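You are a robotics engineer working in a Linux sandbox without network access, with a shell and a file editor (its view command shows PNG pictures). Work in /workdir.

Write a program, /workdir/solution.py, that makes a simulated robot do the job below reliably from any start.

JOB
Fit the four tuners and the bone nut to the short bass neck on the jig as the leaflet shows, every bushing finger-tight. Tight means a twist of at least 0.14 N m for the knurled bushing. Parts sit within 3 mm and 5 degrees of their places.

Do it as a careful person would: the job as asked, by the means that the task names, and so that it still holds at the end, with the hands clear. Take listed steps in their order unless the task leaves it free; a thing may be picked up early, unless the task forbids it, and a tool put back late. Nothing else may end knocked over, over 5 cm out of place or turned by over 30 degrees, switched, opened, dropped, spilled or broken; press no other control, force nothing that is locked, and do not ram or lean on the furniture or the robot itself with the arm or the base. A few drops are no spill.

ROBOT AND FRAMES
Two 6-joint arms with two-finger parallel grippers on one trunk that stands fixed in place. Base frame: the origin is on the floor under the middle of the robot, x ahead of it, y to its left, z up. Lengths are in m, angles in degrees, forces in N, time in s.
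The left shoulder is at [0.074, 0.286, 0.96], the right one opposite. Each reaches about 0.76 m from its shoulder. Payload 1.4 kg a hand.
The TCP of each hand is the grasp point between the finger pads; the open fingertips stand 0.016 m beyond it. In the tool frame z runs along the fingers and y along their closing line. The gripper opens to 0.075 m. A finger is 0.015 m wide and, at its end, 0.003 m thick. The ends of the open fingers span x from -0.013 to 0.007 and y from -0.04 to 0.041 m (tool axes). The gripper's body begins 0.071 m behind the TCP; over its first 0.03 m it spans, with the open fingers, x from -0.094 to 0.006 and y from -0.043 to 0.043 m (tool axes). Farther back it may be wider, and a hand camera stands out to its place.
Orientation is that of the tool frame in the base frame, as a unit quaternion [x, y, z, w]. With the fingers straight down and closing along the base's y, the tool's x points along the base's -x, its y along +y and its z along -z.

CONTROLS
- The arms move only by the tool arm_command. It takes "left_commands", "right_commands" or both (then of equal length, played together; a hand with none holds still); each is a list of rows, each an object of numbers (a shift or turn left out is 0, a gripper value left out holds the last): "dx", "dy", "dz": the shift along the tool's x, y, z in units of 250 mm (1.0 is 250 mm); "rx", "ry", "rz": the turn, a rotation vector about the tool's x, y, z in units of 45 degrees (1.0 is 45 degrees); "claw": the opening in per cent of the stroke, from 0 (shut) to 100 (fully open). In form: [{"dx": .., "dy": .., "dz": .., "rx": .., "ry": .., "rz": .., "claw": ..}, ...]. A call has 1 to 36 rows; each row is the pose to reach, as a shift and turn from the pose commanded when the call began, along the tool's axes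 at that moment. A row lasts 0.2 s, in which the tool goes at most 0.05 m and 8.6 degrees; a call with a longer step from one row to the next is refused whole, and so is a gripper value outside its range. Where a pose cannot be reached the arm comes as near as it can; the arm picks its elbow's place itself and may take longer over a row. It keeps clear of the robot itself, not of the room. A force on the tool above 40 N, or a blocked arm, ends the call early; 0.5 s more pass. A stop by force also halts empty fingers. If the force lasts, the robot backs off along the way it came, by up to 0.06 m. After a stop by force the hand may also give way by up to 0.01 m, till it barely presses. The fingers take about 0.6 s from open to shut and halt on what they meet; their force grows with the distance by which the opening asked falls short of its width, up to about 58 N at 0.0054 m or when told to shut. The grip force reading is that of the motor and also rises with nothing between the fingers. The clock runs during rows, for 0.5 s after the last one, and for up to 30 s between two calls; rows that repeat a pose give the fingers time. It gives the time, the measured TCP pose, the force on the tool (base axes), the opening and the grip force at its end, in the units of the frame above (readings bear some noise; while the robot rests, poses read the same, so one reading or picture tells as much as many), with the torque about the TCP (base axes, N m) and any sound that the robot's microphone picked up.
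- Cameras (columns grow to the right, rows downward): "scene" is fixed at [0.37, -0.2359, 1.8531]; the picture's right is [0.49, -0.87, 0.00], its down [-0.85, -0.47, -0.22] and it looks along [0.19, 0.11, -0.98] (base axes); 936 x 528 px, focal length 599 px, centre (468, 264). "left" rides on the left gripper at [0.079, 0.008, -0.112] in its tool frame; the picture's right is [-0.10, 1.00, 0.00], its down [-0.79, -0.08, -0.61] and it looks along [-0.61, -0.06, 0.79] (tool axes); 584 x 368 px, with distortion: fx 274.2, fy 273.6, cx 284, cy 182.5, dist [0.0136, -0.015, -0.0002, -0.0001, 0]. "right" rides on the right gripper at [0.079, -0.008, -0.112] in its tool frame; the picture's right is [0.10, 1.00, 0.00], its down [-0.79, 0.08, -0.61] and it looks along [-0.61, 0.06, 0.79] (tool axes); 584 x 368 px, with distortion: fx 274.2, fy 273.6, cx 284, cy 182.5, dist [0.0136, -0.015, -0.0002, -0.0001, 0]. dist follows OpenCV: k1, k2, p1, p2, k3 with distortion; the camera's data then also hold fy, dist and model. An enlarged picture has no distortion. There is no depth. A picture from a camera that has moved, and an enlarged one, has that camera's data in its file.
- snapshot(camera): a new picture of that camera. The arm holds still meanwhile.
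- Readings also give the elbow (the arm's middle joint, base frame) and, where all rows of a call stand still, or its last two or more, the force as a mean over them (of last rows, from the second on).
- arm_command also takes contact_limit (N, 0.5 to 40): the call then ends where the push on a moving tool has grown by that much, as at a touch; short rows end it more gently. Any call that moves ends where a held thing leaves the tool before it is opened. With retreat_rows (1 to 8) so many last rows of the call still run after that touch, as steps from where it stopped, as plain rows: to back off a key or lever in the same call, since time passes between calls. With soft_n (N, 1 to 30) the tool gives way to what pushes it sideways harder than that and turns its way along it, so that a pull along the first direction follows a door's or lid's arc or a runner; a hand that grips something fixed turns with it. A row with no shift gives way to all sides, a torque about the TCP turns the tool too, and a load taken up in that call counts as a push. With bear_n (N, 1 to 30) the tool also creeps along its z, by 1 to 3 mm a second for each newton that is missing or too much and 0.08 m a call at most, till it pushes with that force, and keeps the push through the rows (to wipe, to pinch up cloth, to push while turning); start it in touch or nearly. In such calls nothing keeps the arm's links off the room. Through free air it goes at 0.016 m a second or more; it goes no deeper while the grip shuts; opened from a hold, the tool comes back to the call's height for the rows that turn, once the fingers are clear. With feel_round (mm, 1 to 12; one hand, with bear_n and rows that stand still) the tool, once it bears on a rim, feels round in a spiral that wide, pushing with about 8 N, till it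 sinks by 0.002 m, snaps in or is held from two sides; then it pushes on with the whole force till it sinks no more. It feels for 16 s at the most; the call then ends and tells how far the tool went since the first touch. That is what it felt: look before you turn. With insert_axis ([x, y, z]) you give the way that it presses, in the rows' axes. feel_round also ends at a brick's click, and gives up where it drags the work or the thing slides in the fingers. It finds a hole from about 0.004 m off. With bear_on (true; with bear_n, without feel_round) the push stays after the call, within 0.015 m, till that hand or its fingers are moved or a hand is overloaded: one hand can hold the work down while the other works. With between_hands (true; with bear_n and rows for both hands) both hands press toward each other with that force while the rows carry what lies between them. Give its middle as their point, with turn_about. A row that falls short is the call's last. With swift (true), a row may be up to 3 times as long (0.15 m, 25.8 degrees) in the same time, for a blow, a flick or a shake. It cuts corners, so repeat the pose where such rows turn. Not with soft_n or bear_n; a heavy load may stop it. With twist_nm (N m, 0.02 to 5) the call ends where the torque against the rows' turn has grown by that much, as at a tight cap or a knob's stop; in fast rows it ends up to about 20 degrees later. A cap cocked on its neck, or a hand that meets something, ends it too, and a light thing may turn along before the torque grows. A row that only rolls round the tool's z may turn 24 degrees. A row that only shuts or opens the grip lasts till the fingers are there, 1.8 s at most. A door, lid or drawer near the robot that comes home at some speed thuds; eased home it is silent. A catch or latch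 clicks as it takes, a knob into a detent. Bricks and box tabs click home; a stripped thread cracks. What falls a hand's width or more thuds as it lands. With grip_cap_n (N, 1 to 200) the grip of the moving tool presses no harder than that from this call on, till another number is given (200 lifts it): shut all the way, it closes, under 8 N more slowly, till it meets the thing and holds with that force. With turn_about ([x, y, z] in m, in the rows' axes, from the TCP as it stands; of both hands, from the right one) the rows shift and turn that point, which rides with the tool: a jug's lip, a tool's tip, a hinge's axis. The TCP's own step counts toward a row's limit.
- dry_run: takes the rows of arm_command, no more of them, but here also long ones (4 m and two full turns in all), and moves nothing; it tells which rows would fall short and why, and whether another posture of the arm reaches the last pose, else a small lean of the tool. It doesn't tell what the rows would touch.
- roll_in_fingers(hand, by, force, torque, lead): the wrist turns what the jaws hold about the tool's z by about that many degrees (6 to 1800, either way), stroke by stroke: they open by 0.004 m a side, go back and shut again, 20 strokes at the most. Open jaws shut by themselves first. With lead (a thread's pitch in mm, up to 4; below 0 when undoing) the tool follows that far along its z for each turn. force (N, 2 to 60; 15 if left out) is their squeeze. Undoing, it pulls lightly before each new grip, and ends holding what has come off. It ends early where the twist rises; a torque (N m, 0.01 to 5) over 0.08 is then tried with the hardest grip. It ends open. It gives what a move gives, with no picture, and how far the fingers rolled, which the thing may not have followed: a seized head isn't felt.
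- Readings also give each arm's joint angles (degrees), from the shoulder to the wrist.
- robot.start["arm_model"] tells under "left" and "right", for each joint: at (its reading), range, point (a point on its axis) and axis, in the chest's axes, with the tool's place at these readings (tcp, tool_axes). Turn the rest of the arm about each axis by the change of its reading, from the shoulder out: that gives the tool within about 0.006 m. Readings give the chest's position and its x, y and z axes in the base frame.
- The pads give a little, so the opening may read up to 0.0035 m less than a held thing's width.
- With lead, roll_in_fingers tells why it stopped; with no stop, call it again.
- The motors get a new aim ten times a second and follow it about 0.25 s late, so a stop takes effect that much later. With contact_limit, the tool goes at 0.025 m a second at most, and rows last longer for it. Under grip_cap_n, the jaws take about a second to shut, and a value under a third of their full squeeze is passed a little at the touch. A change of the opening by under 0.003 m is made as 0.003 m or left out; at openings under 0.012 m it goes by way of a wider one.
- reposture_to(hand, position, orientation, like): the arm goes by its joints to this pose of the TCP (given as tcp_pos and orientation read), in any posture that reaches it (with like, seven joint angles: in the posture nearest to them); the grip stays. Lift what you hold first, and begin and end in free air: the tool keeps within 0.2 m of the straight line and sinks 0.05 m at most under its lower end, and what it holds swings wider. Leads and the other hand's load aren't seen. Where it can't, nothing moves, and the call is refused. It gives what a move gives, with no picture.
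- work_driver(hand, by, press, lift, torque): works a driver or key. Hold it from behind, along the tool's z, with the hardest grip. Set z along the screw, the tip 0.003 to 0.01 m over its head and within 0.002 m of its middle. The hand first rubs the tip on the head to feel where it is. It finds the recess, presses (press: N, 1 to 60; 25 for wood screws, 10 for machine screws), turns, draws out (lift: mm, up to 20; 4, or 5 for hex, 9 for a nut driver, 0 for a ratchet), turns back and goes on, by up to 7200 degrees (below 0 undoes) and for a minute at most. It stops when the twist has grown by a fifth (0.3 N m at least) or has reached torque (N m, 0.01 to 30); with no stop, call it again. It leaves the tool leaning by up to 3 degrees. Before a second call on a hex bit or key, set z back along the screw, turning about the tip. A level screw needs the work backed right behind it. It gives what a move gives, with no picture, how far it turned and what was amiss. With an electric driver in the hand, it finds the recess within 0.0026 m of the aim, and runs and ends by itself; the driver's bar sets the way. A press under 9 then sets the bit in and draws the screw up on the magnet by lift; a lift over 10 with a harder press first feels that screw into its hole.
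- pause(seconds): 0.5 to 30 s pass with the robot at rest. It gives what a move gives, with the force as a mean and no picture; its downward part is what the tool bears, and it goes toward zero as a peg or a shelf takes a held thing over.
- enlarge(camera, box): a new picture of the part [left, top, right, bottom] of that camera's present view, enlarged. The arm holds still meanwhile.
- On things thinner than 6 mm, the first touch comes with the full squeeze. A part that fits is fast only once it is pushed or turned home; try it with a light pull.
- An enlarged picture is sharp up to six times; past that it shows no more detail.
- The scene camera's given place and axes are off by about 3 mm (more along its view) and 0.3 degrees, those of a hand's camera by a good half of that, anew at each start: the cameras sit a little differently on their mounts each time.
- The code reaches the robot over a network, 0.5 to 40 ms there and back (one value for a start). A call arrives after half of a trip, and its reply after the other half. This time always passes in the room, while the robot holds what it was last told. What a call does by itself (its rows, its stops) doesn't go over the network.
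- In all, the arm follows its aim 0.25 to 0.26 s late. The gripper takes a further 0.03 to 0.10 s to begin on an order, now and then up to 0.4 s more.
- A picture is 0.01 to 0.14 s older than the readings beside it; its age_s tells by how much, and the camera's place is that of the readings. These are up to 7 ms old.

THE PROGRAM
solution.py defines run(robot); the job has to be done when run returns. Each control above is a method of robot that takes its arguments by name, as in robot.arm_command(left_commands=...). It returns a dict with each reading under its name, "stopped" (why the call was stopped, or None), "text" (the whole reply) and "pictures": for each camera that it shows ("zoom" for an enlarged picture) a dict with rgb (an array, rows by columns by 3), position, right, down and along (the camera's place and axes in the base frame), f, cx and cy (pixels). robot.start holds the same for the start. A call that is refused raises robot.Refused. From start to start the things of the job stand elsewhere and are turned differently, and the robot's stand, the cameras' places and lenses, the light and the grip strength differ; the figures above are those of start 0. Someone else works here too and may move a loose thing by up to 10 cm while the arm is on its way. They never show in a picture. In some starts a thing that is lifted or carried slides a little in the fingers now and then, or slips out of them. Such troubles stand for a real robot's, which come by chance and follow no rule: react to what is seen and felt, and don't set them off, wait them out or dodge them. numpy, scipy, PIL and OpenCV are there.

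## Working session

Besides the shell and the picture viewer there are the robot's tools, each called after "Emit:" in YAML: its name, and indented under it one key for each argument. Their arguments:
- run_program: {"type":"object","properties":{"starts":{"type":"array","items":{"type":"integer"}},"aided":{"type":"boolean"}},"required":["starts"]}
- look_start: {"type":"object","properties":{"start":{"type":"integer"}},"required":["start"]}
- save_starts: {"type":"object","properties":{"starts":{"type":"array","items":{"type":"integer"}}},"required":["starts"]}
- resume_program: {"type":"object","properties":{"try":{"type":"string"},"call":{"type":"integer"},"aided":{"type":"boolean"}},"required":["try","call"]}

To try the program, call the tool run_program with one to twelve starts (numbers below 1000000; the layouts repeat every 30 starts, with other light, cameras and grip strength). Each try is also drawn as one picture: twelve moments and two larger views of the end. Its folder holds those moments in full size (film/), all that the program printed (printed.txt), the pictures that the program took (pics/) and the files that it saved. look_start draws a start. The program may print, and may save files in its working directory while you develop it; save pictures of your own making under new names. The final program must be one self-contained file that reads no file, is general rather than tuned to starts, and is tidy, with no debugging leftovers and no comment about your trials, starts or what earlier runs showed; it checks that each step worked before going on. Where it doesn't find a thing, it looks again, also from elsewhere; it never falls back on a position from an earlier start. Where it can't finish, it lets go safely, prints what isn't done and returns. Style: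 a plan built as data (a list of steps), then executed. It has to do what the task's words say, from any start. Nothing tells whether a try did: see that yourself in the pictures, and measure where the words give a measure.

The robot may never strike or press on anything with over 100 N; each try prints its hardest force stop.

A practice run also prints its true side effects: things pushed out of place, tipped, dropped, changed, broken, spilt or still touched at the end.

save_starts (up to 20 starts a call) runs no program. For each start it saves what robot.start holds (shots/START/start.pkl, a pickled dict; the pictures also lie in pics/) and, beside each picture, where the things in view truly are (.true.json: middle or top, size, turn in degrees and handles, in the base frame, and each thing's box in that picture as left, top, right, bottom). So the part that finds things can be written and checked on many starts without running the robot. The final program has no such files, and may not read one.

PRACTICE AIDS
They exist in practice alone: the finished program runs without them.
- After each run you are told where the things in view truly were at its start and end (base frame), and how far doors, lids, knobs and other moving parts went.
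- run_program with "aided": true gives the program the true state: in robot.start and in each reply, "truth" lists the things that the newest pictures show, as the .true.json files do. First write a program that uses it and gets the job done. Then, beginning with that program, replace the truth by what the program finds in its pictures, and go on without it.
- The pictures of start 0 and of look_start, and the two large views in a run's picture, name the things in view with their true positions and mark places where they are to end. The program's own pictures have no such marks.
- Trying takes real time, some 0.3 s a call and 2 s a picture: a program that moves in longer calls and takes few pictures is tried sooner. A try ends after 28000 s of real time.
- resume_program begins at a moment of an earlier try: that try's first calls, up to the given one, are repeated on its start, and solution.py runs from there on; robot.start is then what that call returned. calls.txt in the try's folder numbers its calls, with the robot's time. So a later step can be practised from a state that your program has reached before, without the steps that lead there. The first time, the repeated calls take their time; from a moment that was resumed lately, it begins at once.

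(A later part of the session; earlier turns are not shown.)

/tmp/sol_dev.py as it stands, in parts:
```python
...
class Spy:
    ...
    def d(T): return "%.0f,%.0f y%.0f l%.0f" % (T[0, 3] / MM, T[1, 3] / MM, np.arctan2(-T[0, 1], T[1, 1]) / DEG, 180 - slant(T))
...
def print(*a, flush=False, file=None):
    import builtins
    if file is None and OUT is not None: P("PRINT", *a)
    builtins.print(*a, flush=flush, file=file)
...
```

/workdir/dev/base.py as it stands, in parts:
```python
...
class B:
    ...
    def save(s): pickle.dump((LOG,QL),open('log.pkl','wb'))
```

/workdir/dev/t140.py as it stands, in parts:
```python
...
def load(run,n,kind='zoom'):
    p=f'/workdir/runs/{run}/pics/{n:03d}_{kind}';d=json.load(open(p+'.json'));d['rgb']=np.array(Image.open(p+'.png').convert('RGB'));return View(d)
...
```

```bash
cd /workdir; cat src/40_cell.py; cat src/50_grips.py
```

```text
# ---------------------------------------------------------------- the bench and what is on it

WORK_AREA = np.array([(0.28, -0.74), (0.80, 0.66)])
BENCH_EDGE = -0.315

# For each kind: how many there are, the height of its top, the hues in which it stands out,
# the headings to try, and how well the picture has to match at the least.
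SEARCH = {
    "jig": (1, 22, [(-1, 0, 0)], range(-12, 13, 3), 0.25),
    "neck": (1, 24, [(0.8, 0.55, -0.3)], range(0, 360, 3), 0.3),
    "rest": (1, 6, [(-0.6, -0.6, -0.4)], range(-45, 46, 3), 0.4),
    "tuner": (4, 12, [(-0.55, 0, 1)], range(0, 360, 10), 0.15),
    "nut": (1, NUT_HIGH, [(0, 0.4, 0.9)], range(0, 180, 10), 0.42),
    "bushing": (4, BUSHING_HIGH, [(0.6, 0.3, -0.75), (0.35, 0, -1), (0.7, 0.7, 0)], [0], 0.3),
    "washer": (4, WASHER_THICK, [(-0.6, -0.4, -0.1)], [0], 0.2),
    **dict.fromkeys(TIPPED, (0, 26, [(-0.55, 0, 1)], range(0, 360, 10), 0.4)),
    "tuner on its back": (0, 30, [(-0.55, 0, 1)], range(0, 360, 10), 0.4),
    "nut on its side": (0, 4.8, [(0, 0.4, 0.9)], range(0, 180, 10), 0.5),
}


def hand_pose(place, yaw, lean):
    """A hand with a level closing line whose fingers lean from straight down toward a heading."""
    return shift(*place) @ turn("z", yaw) @ turn("y", 180 - lean)


class Cell:
    """The robot with its arms, the loose things, and those that have been fitted."""

    def __init__(self, robot):
        self.robot, self.arms = robot, [Arm(robot, "left"), Arm(robot, "right")]
        self.loose, self.fitted, self.missed = [], {}, []
        self.scene, self.scene_error = None, np.eye(4)

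    @property
    def things(self):
        return self.loose + list(self.fitted.values())

    @property
    def jig(self):
        return self.fitted["jig", 0]

    def loose_parts(self, kind, goal):
        """The loose parts of a kind, the nearest to the goal first."""
        parts = [part for part in self.loose if part.kind == kind]
        if not parts:
            raise Setback(f"no loose {kind} is to be seen")
        return sorted(parts, key=lambda part: np.linalg.norm(part.place - goal[:3, 3]))

    def relief(self, margin, without=None):
        surroundings = [Thing("surroundings", self.jig.pose)] if self.fitted else []
        return Relief([thing for thing in self.things if thing is not without] + surroundings, margin)

    def on_bench(self, place):
        return not self.fitted or apply(inverse(self.jig.pose), place)[0] > BENCH_EDGE

    def misgiving(self, hand):
        """The cost of a pose of the hand that is like one in which it has missed a part."""
        return sum(3 * np.exp(-np.sum((gap(hand, pose) / spread(25, 4, 20, 20)) ** 2)) for pose in self.missed)

    # ---- from above

    def enlarged(self, left, top, width, height):
        reply = self.robot.enlarge(camera="scene", box=[left, top, left + width, top + height])
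        view = View(reply["pictures"]["zoom"])
        view.pose = self.scene_error @ view.pose
        return view

    def panorama(self):
        """The whole view of the scene camera, three times as sharp."""
        self.scene = self.scene or View(self.robot.snapshot(camera="scene")["pictures"]["scene"])
        width, height = (self.scene.size // 3).tolist()
        tiles = [[self.enlarged(j * width, i * height, width, height) for j in range(3)] for i in range(3)]
        view = tiles[0][0]
        view.rgb, view.size = np.vstack([np.hstack([tile.rgb for tile in row]) for row in tiles]), 3 * view.size
        return view

    def close_up(self, place):
        size = self.scene.size // 6
        corner = np.clip(self.scene.project(place) - size / 2, 0, self.scene.size - size).astype(int)
        return self.enlarged(*corner.tolist(), *size.tolist())

    def clear_view(self, place, anchor, others):
        """A close-up with the arms out of the way, brought into line with the anchor that it shows."""
        for arm in self.arms:
            self.park(arm)
        view = self.close_up(place)
        fit = Fit([view], [anchor], others, place, spread(2, 0, 0, 0.5), (10, 6, 3, 2))
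        view.pose = inverse(fit.move) @ view.pose
        return view

    def sightings(self, view, kind, shape, raised):
        """For each ground, the poses in which a picture may show a thing: on the bench, or on other things."""
        _, top, hues, yaws, _ = SEARCH[kind]
        relief = self.relief(0 if raised else 0.005)
        grounds = [(BENCH, WORK_AREA, WOOD, hue) for hue in hues if not raised]
        for thing in self.things * raised:
            for solid in thing.solids:
                if np.ptp(solid.corners[:, :2], axis=0).min() > 0.04 and len(solid.ends):
                    corners = apply(thing.pose, solid.corners)
                    region = corners[:, :2].min(0) - 0.006, corners[:, :2].max(0) + 0.006
                    grounds.append((corners[:, 2].max(), region, solid.colour))
        for level, *ground in grounds:
            model = Thing(shape, shift(z=level))
            model.solids = model.solids[-1:] if kind in TIPPED else model.solids
            poses = likely_poses(view, model, top, yaws, *ground)
            poses = [(relief.lay(Thing(shape, pose)) if raised else pose, score) for pose, score in poses[:60]
                     if relief.headroom(pose[None, :3, 3]) > -MM and self.on_bench(pose[:3, 3])]
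            yield [(pose, score) for pose, score in poses if slant(pose) < 50]

    def examine(self, view, kind, thing):
        """The best fit near a sighting, with its pose; seen at a slant, that may be off by the side that shows."""
        _, top, _, yaws, _ = SEARCH[kind]
        ray, swing = thing.place - view.pose[:3, 3], 0.6 * DEG * (yaws[-1] - yaws[0]) / len(yaws)
        spans = (0.003 + top * MM * min(np.hypot(*ray[:2]) / -ray[2], 2), 0.003, 0, 0, 0, swing)
        moves = grid(thing.place, turn("z", np.arctan2(ray[1], ray[0]) / DEG)[:3, :3], spans, (MM,) * 5 + (swing / 3,))
        fit = best_fit([view], [thing], self.things + [GROUND], thing.place, spread(5, 0, 0, 5 * bool(swing)),
                       moves, 1.5, 2)
        return fit, fit.move @ thing.pose

    def matches(self, view, kind, count, raised):
        """The things of a kind that a picture may show, apart from those that are known, each with its merit.

        A tuner's case looks alike from four sides, so each of them is tried for its key.
        """
        shape, turns = ("tuner from above", (0, 90, 180, 270)) if kind == "tuner" else (kind, (0,))
        for poses in self.sightings(view, kind, shape, raised):
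            for pose, score in poses[:2 * count + 2]:
                fit, pose = max((self.examine(view, kind, Thing(shape, pose @ turn("z", yaw))) for yaw in turns),
                                key=lambda entry: (entry[0].quality - 0.45) * entry[0].count)
                if fit.count > 15 and fit.quality > 0.5 + 0.12 * raised and score * fit.quality > SEARCH[kind][-1]:
                    yield score * fit.quality, Thing(kind, pose)

    def find(self, view, kinds, count, grounds=(False,)):
        """So many of the best matches for those kinds, on the bench (False) or on other things (True)."""
        chosen = []
        found = [match for kind in kinds for raised in grounds for match in self.matches(view, kind, count, raised)]
        for _, thing in sorted(found, key=lambda match: -match[0]):
            if len(chosen) < count and all(np.linalg.norm(thing.place - t.place) > 0.018 for t in chosen):
                chosen.append(thing)
        return chosen

    def seated_washers(self, view):
        """The washers that lie in their seats on the rest's ridge, apart from those that are known."""
        for rest, i in itertools.product([thing for thing in self.loose if thing.kind == "rest"], range(4)):
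            seat = Thing("washer", rest.pose @ shift(0, -SEAT_PITCH * MM * i, RIDGE * MM))
            if all(np.linalg.norm(seat.place - thing.place) > 0.01 for thing in self.loose if thing is not rest):
                fit = Fit([view], [seat], self.things + [GROUND], seat.place, spread(1.5, 0, 0, 0), (2, 1.5))
                if fit.quality > 0.3 and fit.count > 15 and self.lacking("washer"):
                    yield seat.moved(fit.move)

    def lacking(self, kind):
        return max(SEARCH[kind][0] - sum(thing.kind.split()[0] == kind for thing in self.things), 0)

    def find_jig(self, view):
        """Finds the jig; how large and how tilted it appears tells where the scene camera truly is."""
        for jig in self.find(view, ["jig"], 1):
            seen = Fit([view], [jig], [GROUND], jig.place, spread(10, 10, 0.3, 1), (3, 2, 1.5, 1.5)).move @ jig.pose
            place = seen[:3, 3] + view.pose[:3, 2] * (BENCH - seen[2, 3]) / view.pose[2, 2]
            self.fitted["jig", 0] = Thing("jig", standing(*place[:2], heading(seen)))
            self.scene_error = self.jig.pose @ inverse(seen)
            view.pose = self.scene_error @ view.pose
            return
        raise Setback("the jig is not to be seen")

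    def take_note(self, view, handled=None):
        """Adds the things that a picture shows and that are not yet known; a part that was handled may have fallen."""
        if not self.fitted:
            self.find_jig(view)
        for kind in SEARCH:
            if kind == "washer":
                self.loose.extend(self.seated_washers(view))
            if kind == handled and self.lacking(kind):
                self.loose += self.find(view, [name for name in TIPPED if name.startswith(kind)], 1, (False, True))
            for raised in (False, True)[:SEARCH[kind][0]]:
                self.loose += self.find(view, [kind], self.lacking(kind), [raised]) if self.lacking(kind) else []

    def survey(self, handled=None):
        """Finds the things that are not yet known: from above with the arms out of the way, then by the hands."""
        for arm in self.arms:
            self.park(arm)
            arm.doubt = arm.doubt + np.diag(0.2 * ERROR_SPREAD) ** 2
        self.take_note(self.panorama(), handled)
        for side, y in ((0, -0.2), (0, 0.0), (0, 0.17), (1, -0.4), (1, -0.6), (1, -0.78)):
            if any(map(self.lacking, SEARCH)):
                with contextlib.suppress(Setback):
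                    self.take_turn(self.arms[side])
                    for view in self.look_round(self.arms[side], y, ((0.3, 0.16, 0, 0), (0.45, 0.15, 0, 10))):
                        self.take_note(view)

    # ---- from the hands

    def hand_view(self, arm):
        view = View(self.robot.snapshot(camera=arm.name)["pictures"][arm.name])
        if arm.mount is None:
            tool = chain(arm.side, arm.reading)[0]
            fingers = hand_parts(tool, arm.width)
            moves = grid(tool[:3, 3], view.pose[:3, :3], (0.004, 0.004, 0, 0, 0, 0), (MM,) * 6)
            fit = best_fit([view], fingers, [], view.pose[:3, 3], spread(1.2, 1.2, 0.15, 0.15), moves)
            arm.mount = inverse(tool) @ inverse(fit.move) @ view.pose
        return view

    def look(self, arm, anchors=None):
        """Learns where a hand is from what its camera shows of the anchors (of all things, if none are named)."""
        view = self.hand_view(arm)
        view.pose, slope, doubt = arm.eye()
        eye, axes = view.pose[:3, 3], view.pose[:3, :3]
        hand = hand_parts(arm.pose(), arm.width) + [arm.held] * bool(arm.held) + [GROUND]
        sight = np.sqrt(np.trace(doubt[3:, 3:]) / 3 + np.trace(doubt[:3, :3]) / 3 / 0.15 ** 2)
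        doubt = doubt + np.diag(spread(2, 2, 0.5, 0.5) ** 2)
        for span in (min(4 * sight, 7.2 * DEG), 9.6 * DEG):
            moves = grid(eye, axes, (0, 0, 0, span, span, 0.6 * span), np.array([0, 0, 0, 0.6, 0.6, 1.5]) * DEG)
            fit = best_fit([view], self.things, hand, eye, doubt, moves, 2.5)
            miss = gap(fit.move @ shift(*eye), shift(*eye))
            if fit.quality > 0.38 and miss @ np.linalg.solve(doubt, miss) < 45:
                break
            if fit.count < 150:
                return view
        else:
            raise Setback(f"the {arm.name} camera does not show what it should")
        anchors = anchors or self.things
        others = [thing.moved(fit.move) for thing in self.things if thing not in anchors]
        fit = Fit([view], anchors, others + hand, eye, spread(10, 10, 3, 3), (3, 1.5), fit.move)
        arm.learn(slope, gap(inverse(fit.move) @ view.pose, view.pose), fit.information)
        view.pose = arm.pose() @ arm.mount
        return view

    def refit(self, arm, views, things, sigma, least=0.3):
        """Corrects the pose of some things that move as one, and tells what share of their edges is seen."""
        others = [t for t in self.things if t not in things] + hand_parts(arm.pose(), arm.width) + [GROUND]
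        pivot = apply(arm.pose(), PAD) if arm.held in things else things[0].skin().mean(0)
        fit = best_fit(views, things, others, pivot, sigma, scatter(pivot, sigma))
        if fit.quality > least:
            for thing in things:
                thing.pose = fit.move @ thing.pose
            if arm.held in things:
                arm.grip = inverse(arm.pose()) @ arm.held.pose
        return fit.quality

    # ---- getting about

    @staticmethod
    def waypoints(arm, start, end):
        """Postures that keep a wide swing from bulging out: folded up, or on the straight line."""
        if min(start[0], end[0]) < FOLDED[0] + 10 < max(start[0], end[0]):
            return [np.r_[max(start[0], end[0]), FOLDED[1:]]]
        if abs(start[0] - end[0]) < 20:
            return []
        middle = arm.pose((start + end) / 2)
        middle[:3, 3] = (arm.pose(start) + arm.pose(end))[:3, 3] / 2
        return [arm.reachable(arm.solve(middle))]

    def travel(self, arm, goal, **options):
        """Takes an arm to a posture, no higher over the things than it must go.

        It keeps its distance from the surroundings too, unless it begins close to them.
        """
        relief, points = self.relief(0.012), hand_skin(STROKE)
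        if arm.held:
            points = np.vstack([points, apply(inverse(arm.pose()), arm.held.skin())])
        if relief.headroom(apply(shift(z=0.15) @ arm.pose(), points)) < 0.03:
            relief = Relief(self.things, 0.012)
        heights = [arm.pose(q)[2, 3] for q in (arm.q, goal)]
        for level in min(heights) + np.arange(0, 0.2, 0.015):
            ends = [arm.reachable(arm.lifted(q, max(level - z, 0))) for q, z in zip((arm.q, goal), heights)]
            path = [ends[0], *self.waypoints(arm, *ends), ends[1]]
            postures = np.concatenate([np.linspace(a, b, 20) for a, b in zip(path, path[1:])])
            if all(relief.headroom(apply(arm.pose(q), points)) > 0.012 for q in postures):
                return arm.follow(path + [goal], **options)
        raise Setback(f"the {arm.name} arm has no clear way")

    def park(self, arm):
        """Swings an arm back, where it hides nothing from the scene camera."""
        if arm.aim is None:
            arm.reposture(np.r_[-45, FOLDED[1:]])
        if np.abs(arm.q - FOLDED).max() > 5:
            self.travel(arm, FOLDED)

    def look_round(self, arm, y, stops):
        """Yields the hand's views toward y on the jig; a stop tells how far out, how high, how turned and leaning."""
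        toward = apply(self.jig.pose, (-0.1, y, 0)) - shoulder(arm.side)
        bearing = np.arctan2(toward[1], toward[0]) / DEG
        for radius, height, yaw, lean in stops:
            place = apply(standing(*shoulder(arm.side)[:2], bearing), (radius, 0, height))
            self.travel(arm, arm.reachable(arm.solve(hand_pose(place, bearing + yaw, lean))), width=STROKE, hold=4)
            yield self.look(arm)

    def take_turn(self, arm):
        """Parks the other arm; an arm that has not worked yet first looks round to learn its errors."""
        self.park(self.arms[arm is self.arms[0]])
        stops = ((0.38, 0.15, 0, 5), (0.46, 0.14, 30, 30), (0.5, 0.13, -25, 40)) * (arm.mount is None)
        return not list(self.look_round(arm, -0.25 - 0.15 * arm.side, stops))
# ---------------------------------------------------------------- choosing how to take a part

YAW_STEP = 6
YAWS, LEANS = np.arange(0, 360, YAW_STEP), np.arange(0, 66, 4)


def pinch(yaw, lean, corner, back=0.0):
    """The hand's pose in a part's frame, with the pads on its upright axis, or back from it."""
    height = corner + 4 * (np.sin(lean * DEG) + np.cos(lean * DEG))
    return turn("z", yaw) @ hand_pose((-back * MM, 0, height * MM), 0, lean) @ shift(*-PAD)


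@dataclasses.dataclass
class Hold:
    """A way to hold a part; lengths are in mm."""
    width: float            # between the pads
    opening: float          # of the fingers on their way to it
    release: float          # of the fingers as they leave it in its place; 0 if it cannot be fitted so
    force: float            # of the grip
    corners: tuple = ()     # heights of the fingers' lowest corner above its base
    tilt: float = 0.0       # how far it may lean when it is fitted
    yaws: tuple = tuple(YAWS)
    backs: tuple = (0.0,)   # how far the pads may stay back from its axis
    leans: tuple = tuple(LEANS)

    @property
    def squares(self):
        """Whether the pads meet flat faces, and so turn the part square to them."""
        return len(self.yaws) < len(YAWS)

    @property
    def flush(self):
        """Whether the fingers have to come down on what the part lies on."""
        return 0 < self.corners[0] < 1

    @property
    def grips(self):
        return np.array(list(itertools.product(self.leans, self.corners, self.backs)))


HOLDS = {
    "tuner": [Hold(11.8, 34, 30, 40, (20, 25))],
    "washer": [Hold(24.0, 50, 36, 20, (-3.5,), 16), Hold(24.0, 44, 36, 20, (0.6,), 16)],
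    "bushing": [Hold(20.3, 40, 34, 20, (2.0,), 12)],
    "nut": [Hold(4.8, 24, 18, 30, (5.7, 7.0), 12, (0, 180)), Hold(38.0, 52, 0, 20, (1.2,), 0, (90, 270), (0, 4, 5))],
    **dict.fromkeys(TIPPED, [Hold(11.8, 34, 30, 40, (4,), 24, (180,), (3,), LEANS[6:]),
                             Hold(11.8, 34, 0, 40, (4,), 0, (0,), (-3,), LEANS[:7])]),
    "nut on its side": [Hold(38.0, 52, 52, 20, (0.6,), 12, (0, 180), (3.5,)),
                        Hold(NUT_HIGH, 26, 0, 20, (0.6,), 0, (90, 270), (0, 4))],
}
MASS = {"tuner": 0.06, "neck": 0.42}
PERIOD = {"tuner": 360, "nut": 180, **dict.fromkeys(TIPPED, 360)}


def strain(arm, hand):
    """The cost of a pose of the hand that takes the joints near their limits."""
    if room(joints_for(arm.side, hand)) < -14:
        return np.inf
    q = arm.solve(hand, 1)
    if room(q) > 1:
        q[2] = CRANK + np.sqrt(max((q[2] - CRANK) ** 2 - max(arm.lost_bend(q), 0), 0))
    margins = np.minimum(q - LIMITS[0], LIMITS[1] - q)
    return np.sum((1 - margins / np.array([15, 15, 20, 15, 20, 15])).clip(0) ** 2 * 4) if room(q) > 1 else np.inf


@dataclasses.dataclass
class Leg:
    """One carry: the grip in the part's frame, where the part goes, and how much it then leans."""
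    cost: float
    arm: Arm = None
    hold: Hold = None
    grip: np.ndarray = None
    goal: np.ndarray = None
    tilt: float = 0.0
    last: bool = True


class Planner:
    """Finds a grip with which an arm can take a part and fit it, or else a place to set it down first."""

    def __init__(self, cell, part):
        self.cell, self.part = cell, part
        self.reliefs = [cell.relief(margin, part) for margin in (0.002, 0.006, 0.012)]
        self.alike = range(0, len(YAWS), PERIOD.get(part.kind, YAW_STEP) // YAW_STEP)

    def costs(self, arm, pose, hold, opening):
        """The cost of each heading and grip of the hand for the part at that pose."""
        costs = np.full((len(YAWS), len(hold.grips)), np.inf)
        if np.linalg.norm((pose[:3, 3] - shoulder(arm.side))[:2]) > 0.77:
            return costs
        opened, closed = hand_skin(opening * MM), hand_skin(hold.width * MM)
        for yaw, (j, (lean, corner, back)) in itertools.product(hold.yaws, enumerate(hold.grips)):
            hand = pose @ pinch(yaw, lean, corner, back)
            cost = strain(arm, hand)
            if cost < np.inf:
                points = apply(hand, opened)
                tight = [relief.headroom(points) < 0.5 * MM for relief in self.reliefs]
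                blocked = tight[0] or self.reliefs[0].headroom(apply(hand, closed)) < 0.5 * MM
                cost += np.inf if blocked else 1.5 * tight[1] + 0.4 * tight[2] + self.cell.misgiving(hand)
                costs[yaw // YAW_STEP, j] = cost + 0.01 * lean + 0.1 * (corner - hold.corners[0] + back)
        return costs

    @staticmethod
    def pair(start, end, hold, tilt):
        """For each turn of the part between two tables: the least cost, and the entries that give it."""
        lean, corner, back = np.abs(hold.grips[:, None] - hold.grips).T
        change = np.where((lean <= tilt) & (corner + back == 0), 1.5 * lean / max(tilt, 1), np.inf)
        best = []
        for turned in range(len(YAWS)):
            total = start[:, :, None] + change + np.roll(end, -turned, 0)[:, None]
            best.append((total.min(), *np.unravel_index(total.argmin(), total.shape)))
        return best

    def spots(self, *arms):
        """Free places on the bench, the likeliest for a handover between those arms first."""
        jig = self.cell.jig.place
        x, y = np.meshgrid(np.arange(-0.265, -0.07, 0.01) + jig[0], np.arange(-0.4, jig[1] + 0.13, 0.01))
        places = np.stack([x.ravel(), y.ravel(), np.full(x.size, BENCH)], 1)
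        relief = self.reliefs[0]
        free = MM * cv2.distanceTransform(np.uint8(relief.heights == 0), cv2.DIST_L2, 3)[tuple(relief.cells(places).T)]
        rank = 0.1 * np.linalg.norm(places - self.part.place, axis=1) - free.clip(0, 0.045) + 9 * (free < 0.022)
        for arm in arms:
            rank += (np.linalg.norm((places - shoulder(arm.side))[:, :2], axis=1) - 0.48).clip(0)
        for _ in range(8):
            place = places[rank.argmin()]
            rank[np.linalg.norm(places - place, axis=1) < 0.05] = 99
            yield standing(*place[:2])

    def has_room(self, pose):
        return self.reliefs[1].headroom(Thing(self.part.kind, pose).skin()) > -MM

    def upright_goal(self):
        """Where a part that has fallen over can be stood up, with the most ways for the nearer arm to lean."""
        arm, hold = self.cell.arms[int(self.part.place[1] < 0)], HOLDS[self.part.kind][0]
        tipped = inverse(TIPPED[self.part.kind])
        goals = [spot @ turn("z", yaw) @ tipped for spot in self.spots(arm) for yaw in YAWS[::3]]
        return min(goals, key=lambda goal: (not self.has_room(goal),
                                            self.costs(arm, goal, hold, hold.release).clip(0, 6).sum()))

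    def direct(self, goal, hold, takes):
        """The best carry straight to the goal."""
        best = Leg(np.inf)
        for arm, take in zip(self.cell.arms, takes):
            pairs = self.pair(take, self.costs(arm, goal, hold, hold.release), hold, hold.tilt)
            for turned in self.alike:
                cost, i, j, k = pairs[turned]
                if cost < best.cost:
                    best = Leg(cost, arm, hold, pinch(YAWS[i], *hold.grips[j]), goal @ turn("z", YAWS[turned]),
                               hold.grips[k, 0] - hold.grips[j, 0])
        return best

    def staged(self, goal, hold, takes, best):
        """A carry to a place on the bench from which the part can be fitted, if that beats the best so far."""
        arms, then = self.cell.arms, [other for other in HOLDS[self.part.kind] if other.release][-1]
        fits = [self.costs(arm, goal, then, then.release) for arm in arms]
        first, second = (int(np.argmin([table.min() for table in tables])) for tables in (takes, fits))
        least = takes[first].min() + fits[second].min() + 3.0
        for spot in self.spots(arms[first], arms[second]):
            if best.cost <= least + 1.2:
                break
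            down = self.costs(arms[first], spot, dataclasses.replace(hold, yaws=YAWS), hold.opening)
            up = self.costs(arms[second], spot, dataclasses.replace(then, yaws=YAWS), then.opening)
            back = np.array(self.pair(fits[second], up, then, then.tilt))[:, 0]
            for turned, (cost, i, j, _) in enumerate(self.pair(takes[first], down, hold, 0)):
                cost += np.roll(back, -turned)[self.alike].min() + 3.0
                pose = spot @ turn("z", YAWS[turned])
                if cost < best.cost and self.has_room(pose):
                    best = Leg(cost, arms[first], hold, pinch(YAWS[i], *hold.grips[j]), pose, 0, False)
        return best

    def leg(self, goal):
        """The next carry that brings the part toward its goal; its cost is infinite if there is none."""
        for hold in HOLDS[self.part.kind]:
            takes = [self.costs(arm, self.part.pose, hold, hold.opening) for arm in self.cell.arms]
            best = self.direct(goal, hold, takes) if hold.release else Leg(np.inf)
            if best.cost > 4.2:
                best = self.staged(goal, hold, takes, best)
            if best.cost < np.inf:
                break
        return best
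```

```bash
cd /workdir; cat > dev/t200.py <<'E'
import sys,glob,json,os,numpy as np
from PIL import Image, ImageDraw
run,cam,a,b,out=sys.argv[1],sys.argv[2],int(sys.argv[3]),int(sys.argv[4]),sys.argv[5]
fs=sorted(glob.glob(f'runs/{run}/pics/*_{cam}.png'),key=lambda f:int(os.path.basename(f).split('_')[0]))
fs=fs[a:b] if b else fs[a:]
W,H=400,252
cols=4
im=Image.new('RGB',(W*cols,H*((len(fs)+cols-1)//cols)))
for i,f in enumerate(fs):
    p=Image.open(f).convert('RGB').resize((W,H));d=ImageDraw.Draw(p)
    j=json.load(open(f[:-4]+'.json')) if os.path.exists(f[:-4]+'.json') else {}
    d.text((3,3),os.path.basename(f)+' '+str(np.round(j.get('position',[0]),3)),fill='yellow')
    im.paste(p,((i%cols)*W,(i//cols)*H))
im.save(out)
E
python dev/t200.py 053_start312 left -24 0 /tmp/a312.png; python dev/t200.py 053_start303 right -20 0 /tmp/a303.png; ls runs/053_start312/pics | tail -n 8; cat $(ls runs/053_start312/pics/*left.json | tail -n 1); echo; sed -n 440,503p runs/053_start312/calls.txt | awk '{printf "%s %s %s | ", $1,$2,$4}'
```

```text
587_left.json
587_left.png
591_left.json
591_left.png
593_left.json
593_left.png
598_left.json
598_left.png
{"position": [0.5765, 0.386, 0.7758], "right": [-0.1936, 0.9797, 0.0517], "down": [-0.1733, -0.0861, 0.9811], "along": [0.9657, 0.181, 0.1865], "f": 274.2, "cx": 284.0, "cy": 182.5, "fy": 273.6, "dist": [0.0136, -0.015, -0.0002, -0.0001, 0], "model": "radial", "age_s": 0.049}
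440 843.2 enlarge | 441 843.2 enlarge | 442 843.2 enlarge | 443 843.3 enlarge | 444 843.3 enlarge | 445 853.2 arm_command | 446 853.2 snapshot | 447 854.7 arm_command | 448 855.8 arm_command | 449 857.1 arm_command | 450 859.4 arm_command | 451 859.4 snapshot | 452 864.9 arm_command | 453 868.9 arm_command | 454 868.9 snapshot | 455 871.9 arm_command | 456 871.9 snapshot | 457 873.6 arm_command | 458 874.7 arm_command | 459 877.2 arm_command | 460 879.6 arm_command | 461 879.6 snapshot | 462 884.6 arm_command | 463 888.5 arm_command | 464 888.5 snapshot | 465 890.2 arm_command | 466 892.7 arm_command | 467 895.0 arm_command | 468 895.0 snapshot | 469 897.5 arm_command | 470 899.0 arm_command | 471 900.5 arm_command | 472 902.0 arm_command | 473 908.0 arm_command | 474 908.0 enlarge | 475 908.0 enlarge | 476 908.0 enlarge | 477 908.0 enlarge | 478 908.0 enlarge | 479 908.0 enlarge | 480 908.0 enlarge | 481 908.1 enlarge | 482 908.1 enlarge | 483 918.2 arm_command | 484 918.2 snapshot | 485 920.1 arm_command | 486 922.4 arm_command | 487 922.4 snapshot | 488 927.3 arm_command | 489 928.8 arm_command | 490 930.3 arm_command | 491 931.0 reposture_to | 492 933.4 arm_command | 493 935.5 arm_command | 494 937.2 arm_command | 495 939.2 arm_command | 496 939.2 snapshot | 497 940.8 arm_command | 498 942.3 arm_command | 499 944.6 arm_command | 500 944.6 snapshot | 501 946.4 arm_command | 502 948.9 arm_command | 503 950.3 arm_command | 
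```

View /tmp/a312.png

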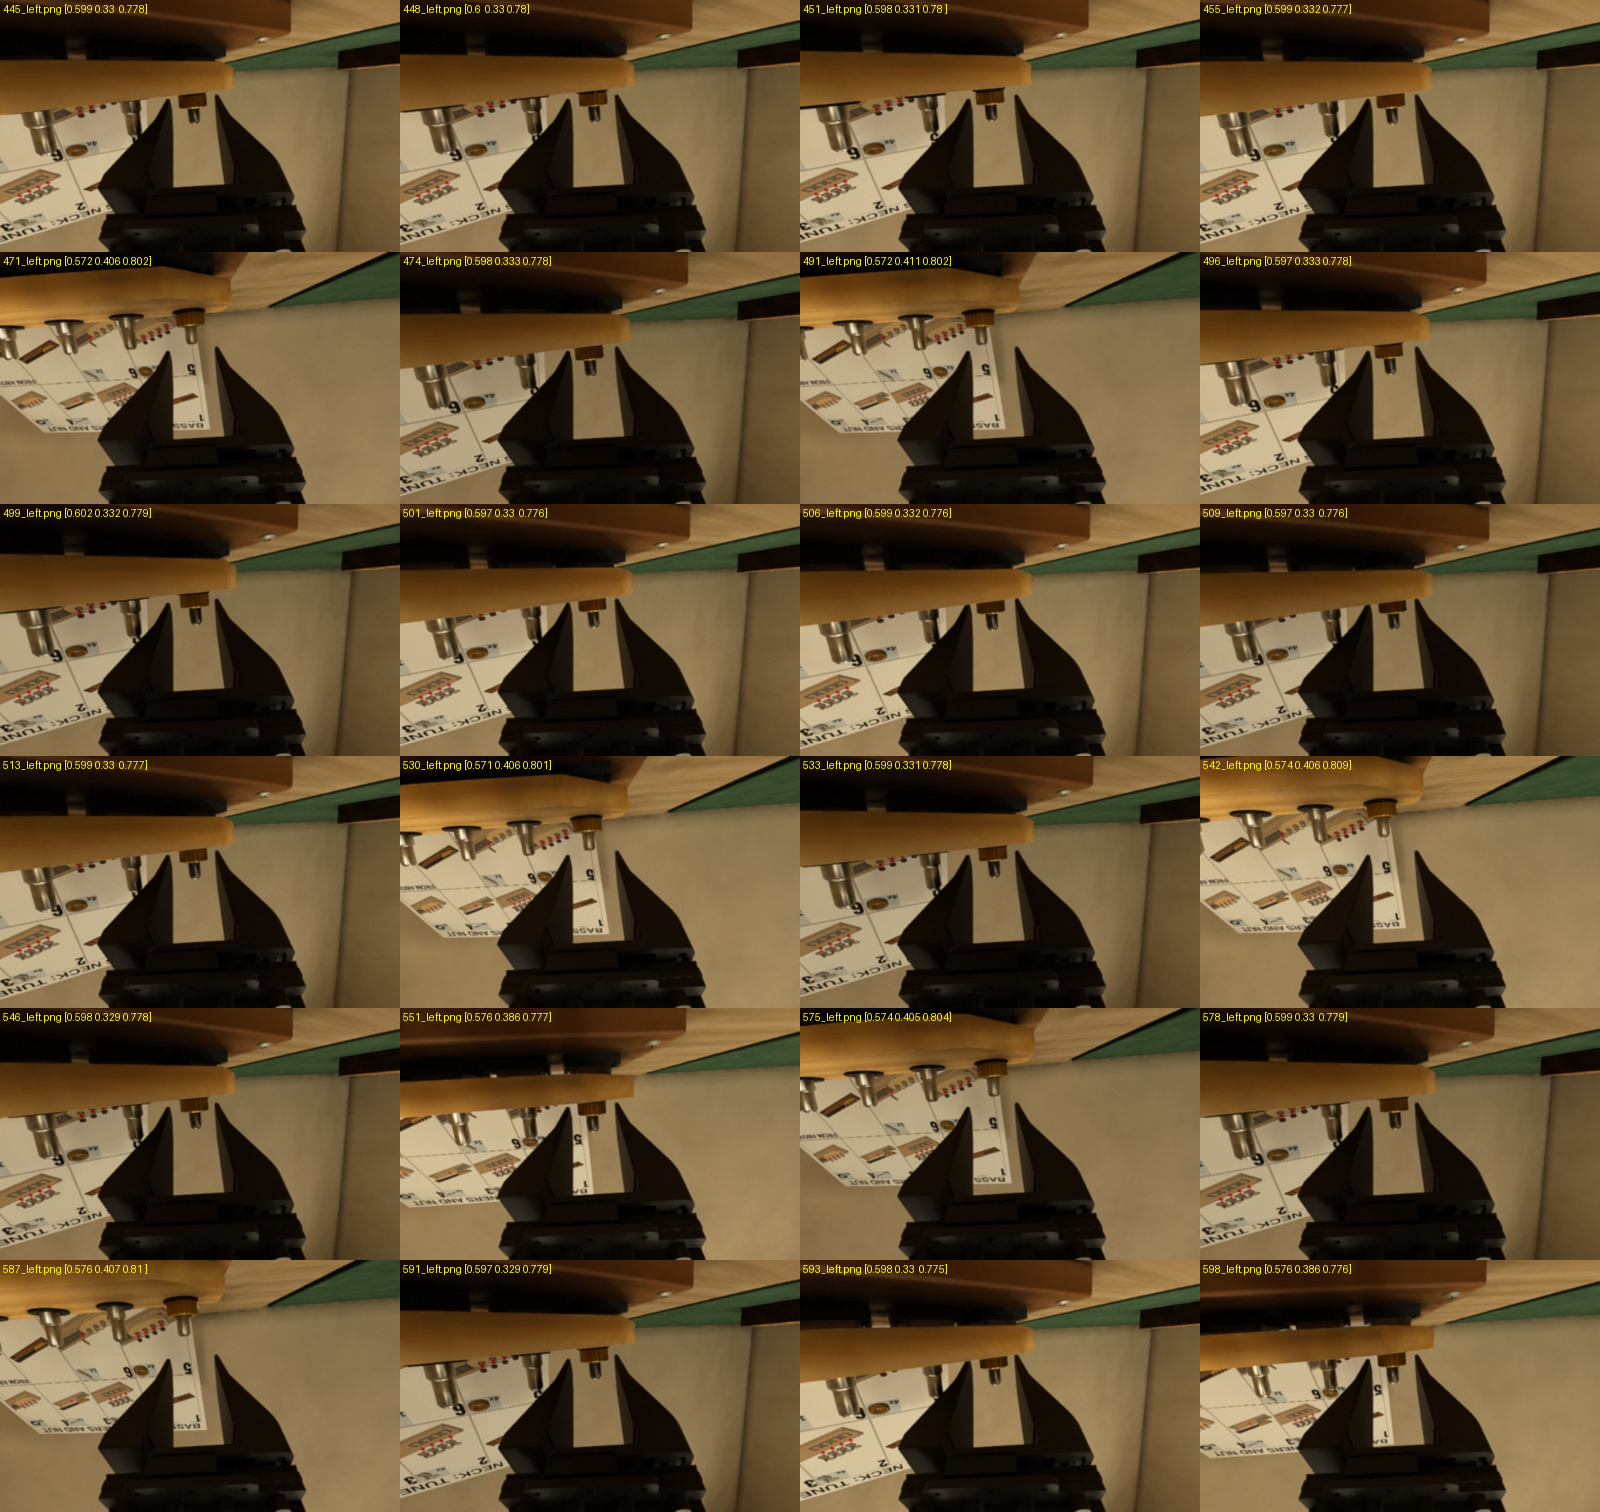

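View /tmp/a303.png

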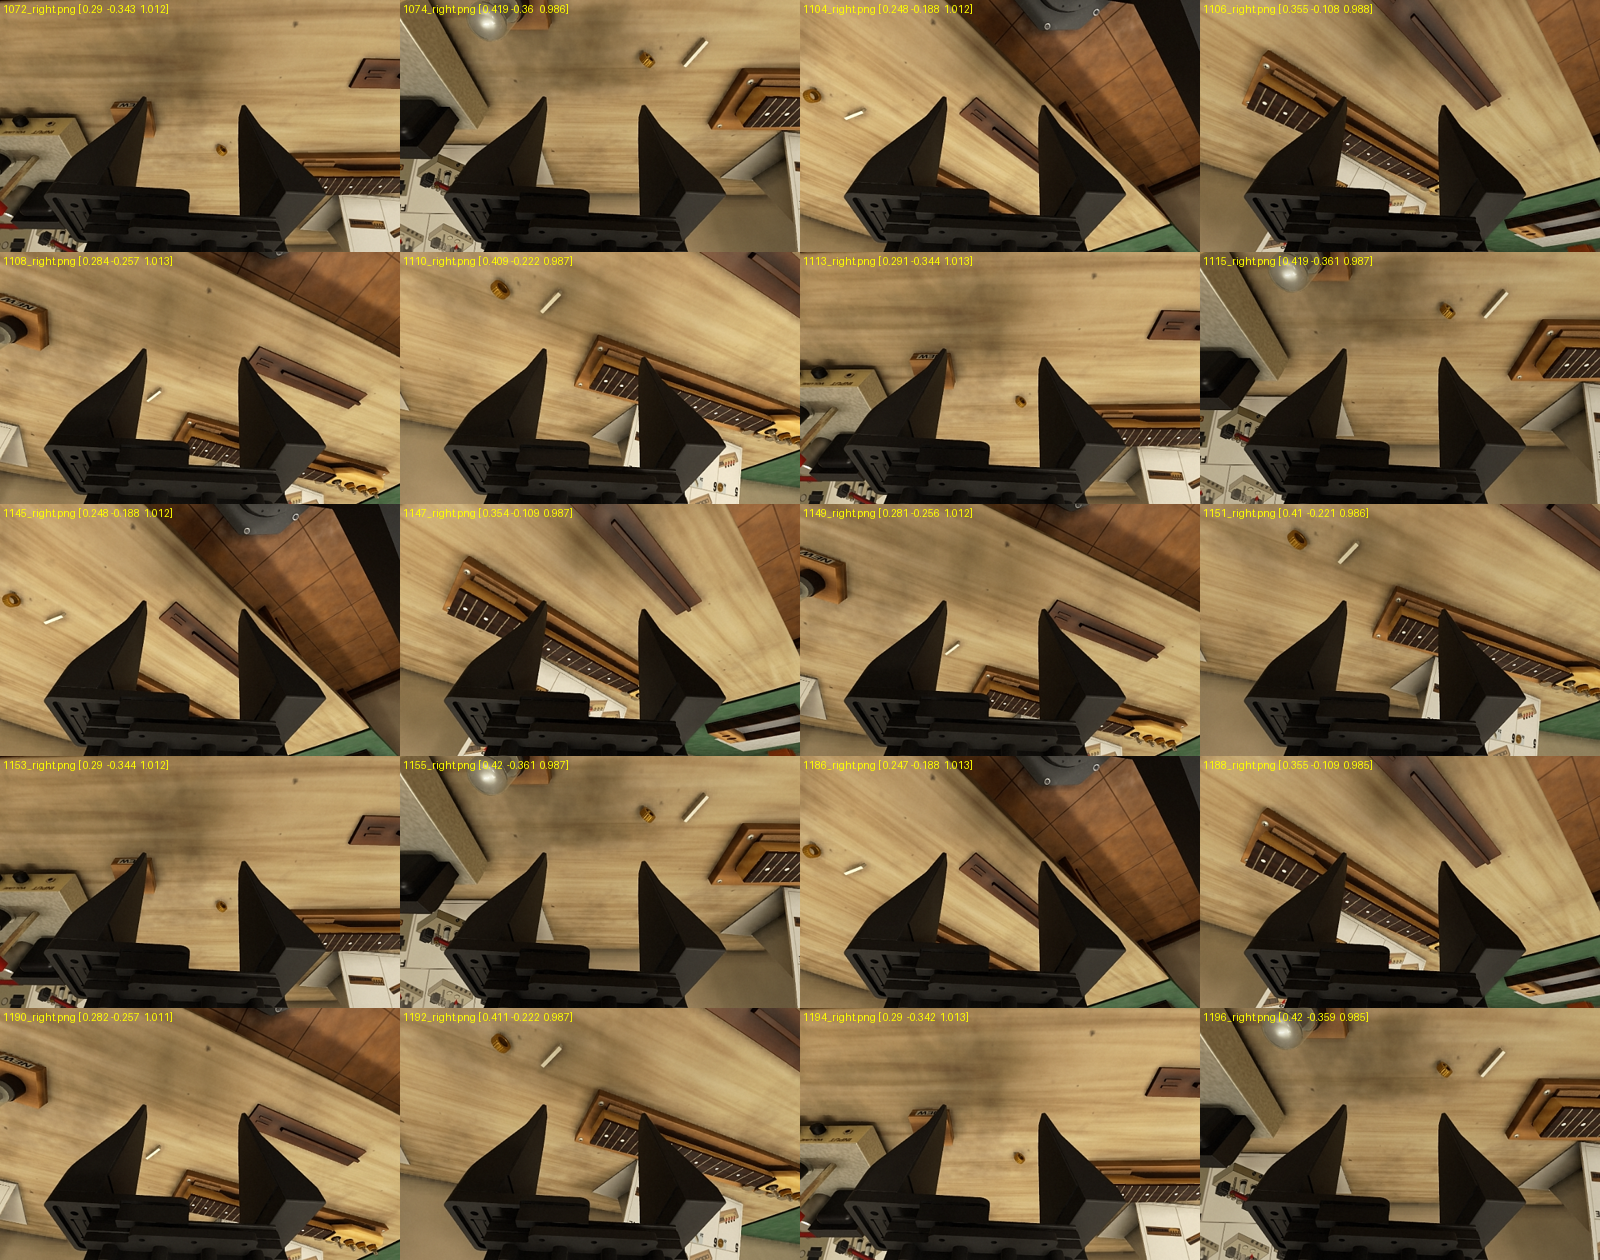

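View /workdir/runs/053_start303/film.png

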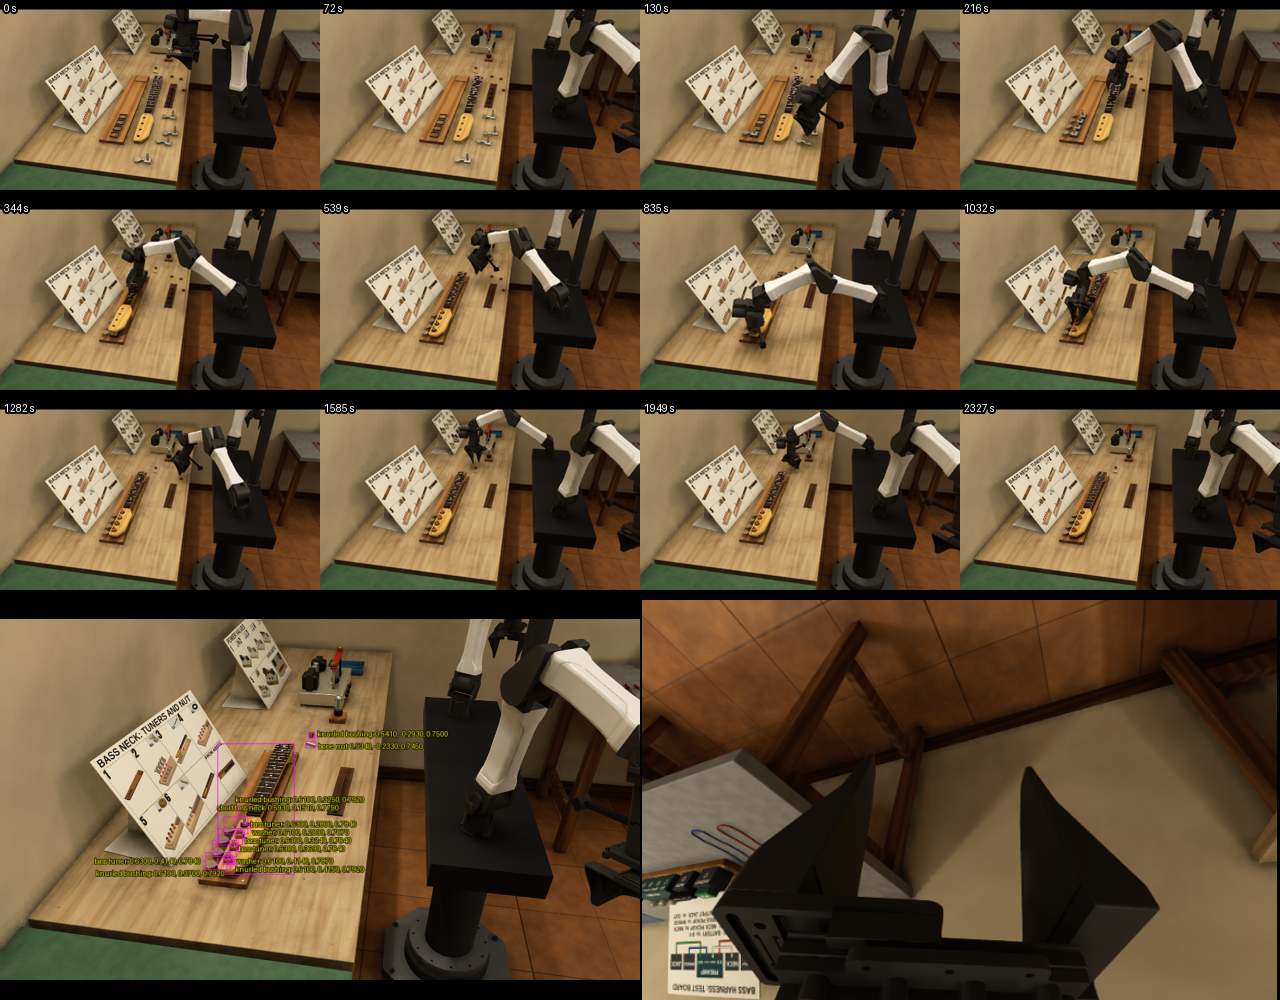

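View /workdir/runs/053_start300/film.png

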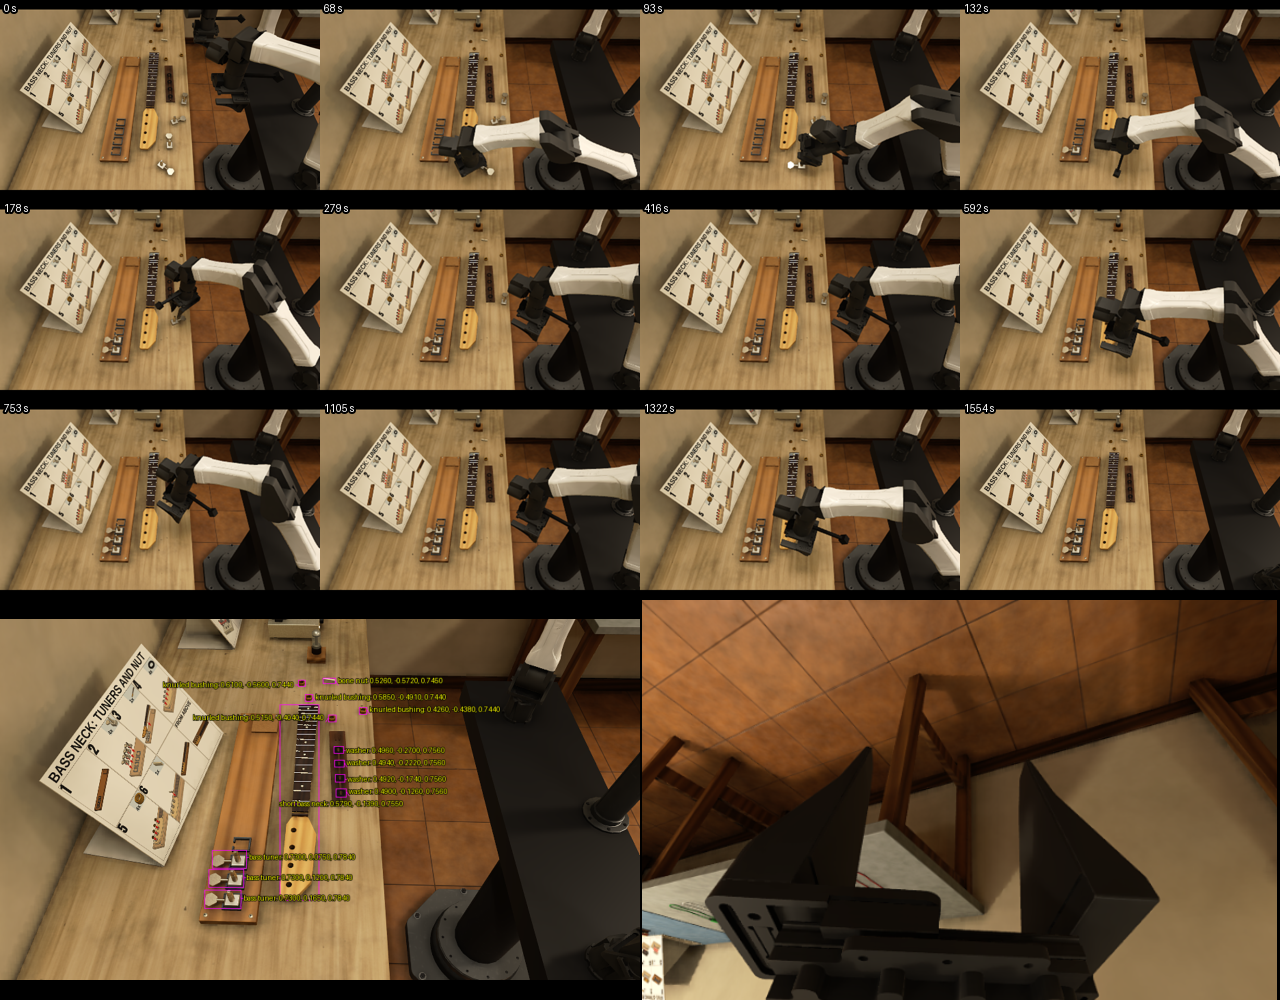

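```bash
cd /workdir; python - <<'E'
import glob,os
for run,cam in (('053_start303','right'),('053_start300','left')):
    fs=sorted(glob.glob(f'runs/{run}/pics/*_{cam}.png'),key=lambda f:int(os.path.basename(f).split('_')[0]))
    print(run,len(fs),[os.path.basename(f).split('_')[0] for f in fs])
E
python dev/t200.py 053_start303 right 0 28 /tmp/b303.png; python dev/t200.py 053_start300 left 14 50 /tmp/b300.png; cat src/10_shapes.py | sed -n 1,400p | grep -n -E "TIPPED|def |surround|BUSHING" 
```

```text
053_start303 59 ['000', '043', '045', '048', '050', '053', '250', '252', '400', '402', '704', '720', '730', '745', '762', '808', '810', '812', '826', '836', '854', '871', '917', '919', '921', '933', '943', '960', '977', '1023', '1025', '1027', '1029', '1031', '1033', '1064', '1066', '1068', '1070', '1072', '1074', '1104', '1106', '1108', '1110', '1113', '1115', '1145', '1147', '1149', '1151', '1153', '1155', '1186', '1188', '1190', '1192', '1194', '1196']
053_start300 75 ['000', '018', '020', '023', '026', '028', '035', '047', '051', '060', '066', '068', '071', '073', '078', '081', '083', '094', '100', '103', '105', '109', '112', '114', '127', '136', '140', '167', '169', '172', '174', '203', '205', '208', '210', '212', '215', '222', '227', '229', '234', '256', '258', '260', '263', '265', '267', '300', '303', '305', '307', '309', '312', '344', '346', '348', '350', '352', '355', '387', '389', '410', '412', '414', '416', '437', '439', '441', '444', '465', '467', '469', '471', '473', '475']
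16:    def __init__(self, corners, colour, traced="all"):
37:    def skin(self, spacing):
50:def prism(outline, low, high, colour, traced="all"):
54:def box(xs, ys, zs, colour, traced="all"):
58:def lathe(profile, colour, x=0.0, y=0.0, sides=24, traced="all"):
65:def spot(diameter, z, colour, x=0.0, y=0.0, sides=24):
74:RIDGE, SEAT_PITCH, WASHER_THICK, BUSHING_HIGH, NUT_HIGH = 15.0, 48.0, 2.0, 9.0, 10.5
77:def half_width(y):
81:def jig_shape():
96:def neck_shape():
98:    def strip(start, end):
117:def tuner_shape(dull, key_colour):
119:    def rounded(*corners):
132:def rest_shape():
139:def surroundings_shape():
147:def ring_shape(outer, high, colour):
151:def finger_shape(side):
165:    "bushing": ring_shape(20.3, BUSHING_HIGH, BRONZE) + [spot(19.8, BUSHING_HIGH - 0.1, BRASS),
166:                                                         spot(13.6, BUSHING_HIGH, (85, 62, 35))],
169:    "surroundings": surroundings_shape(),
179:def tip_over(name, down, height, shine=None):
196:TIPPED = {name: tip_over(name, *how) for name, *how in (
208:    def __init__(self, kind, pose):
212:    def place(self):
215:    def moved(self, move):
218:    def skin(self, spacing=0.004):
225:def hand_parts(pose, width):
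231:def hand_skin(width):
241:    def __init__(self, things, margin):
250:    def cells(self, points):
253:    def under(self, points):
256:    def headroom(self, points):
259:    def lay(self, thing):
```

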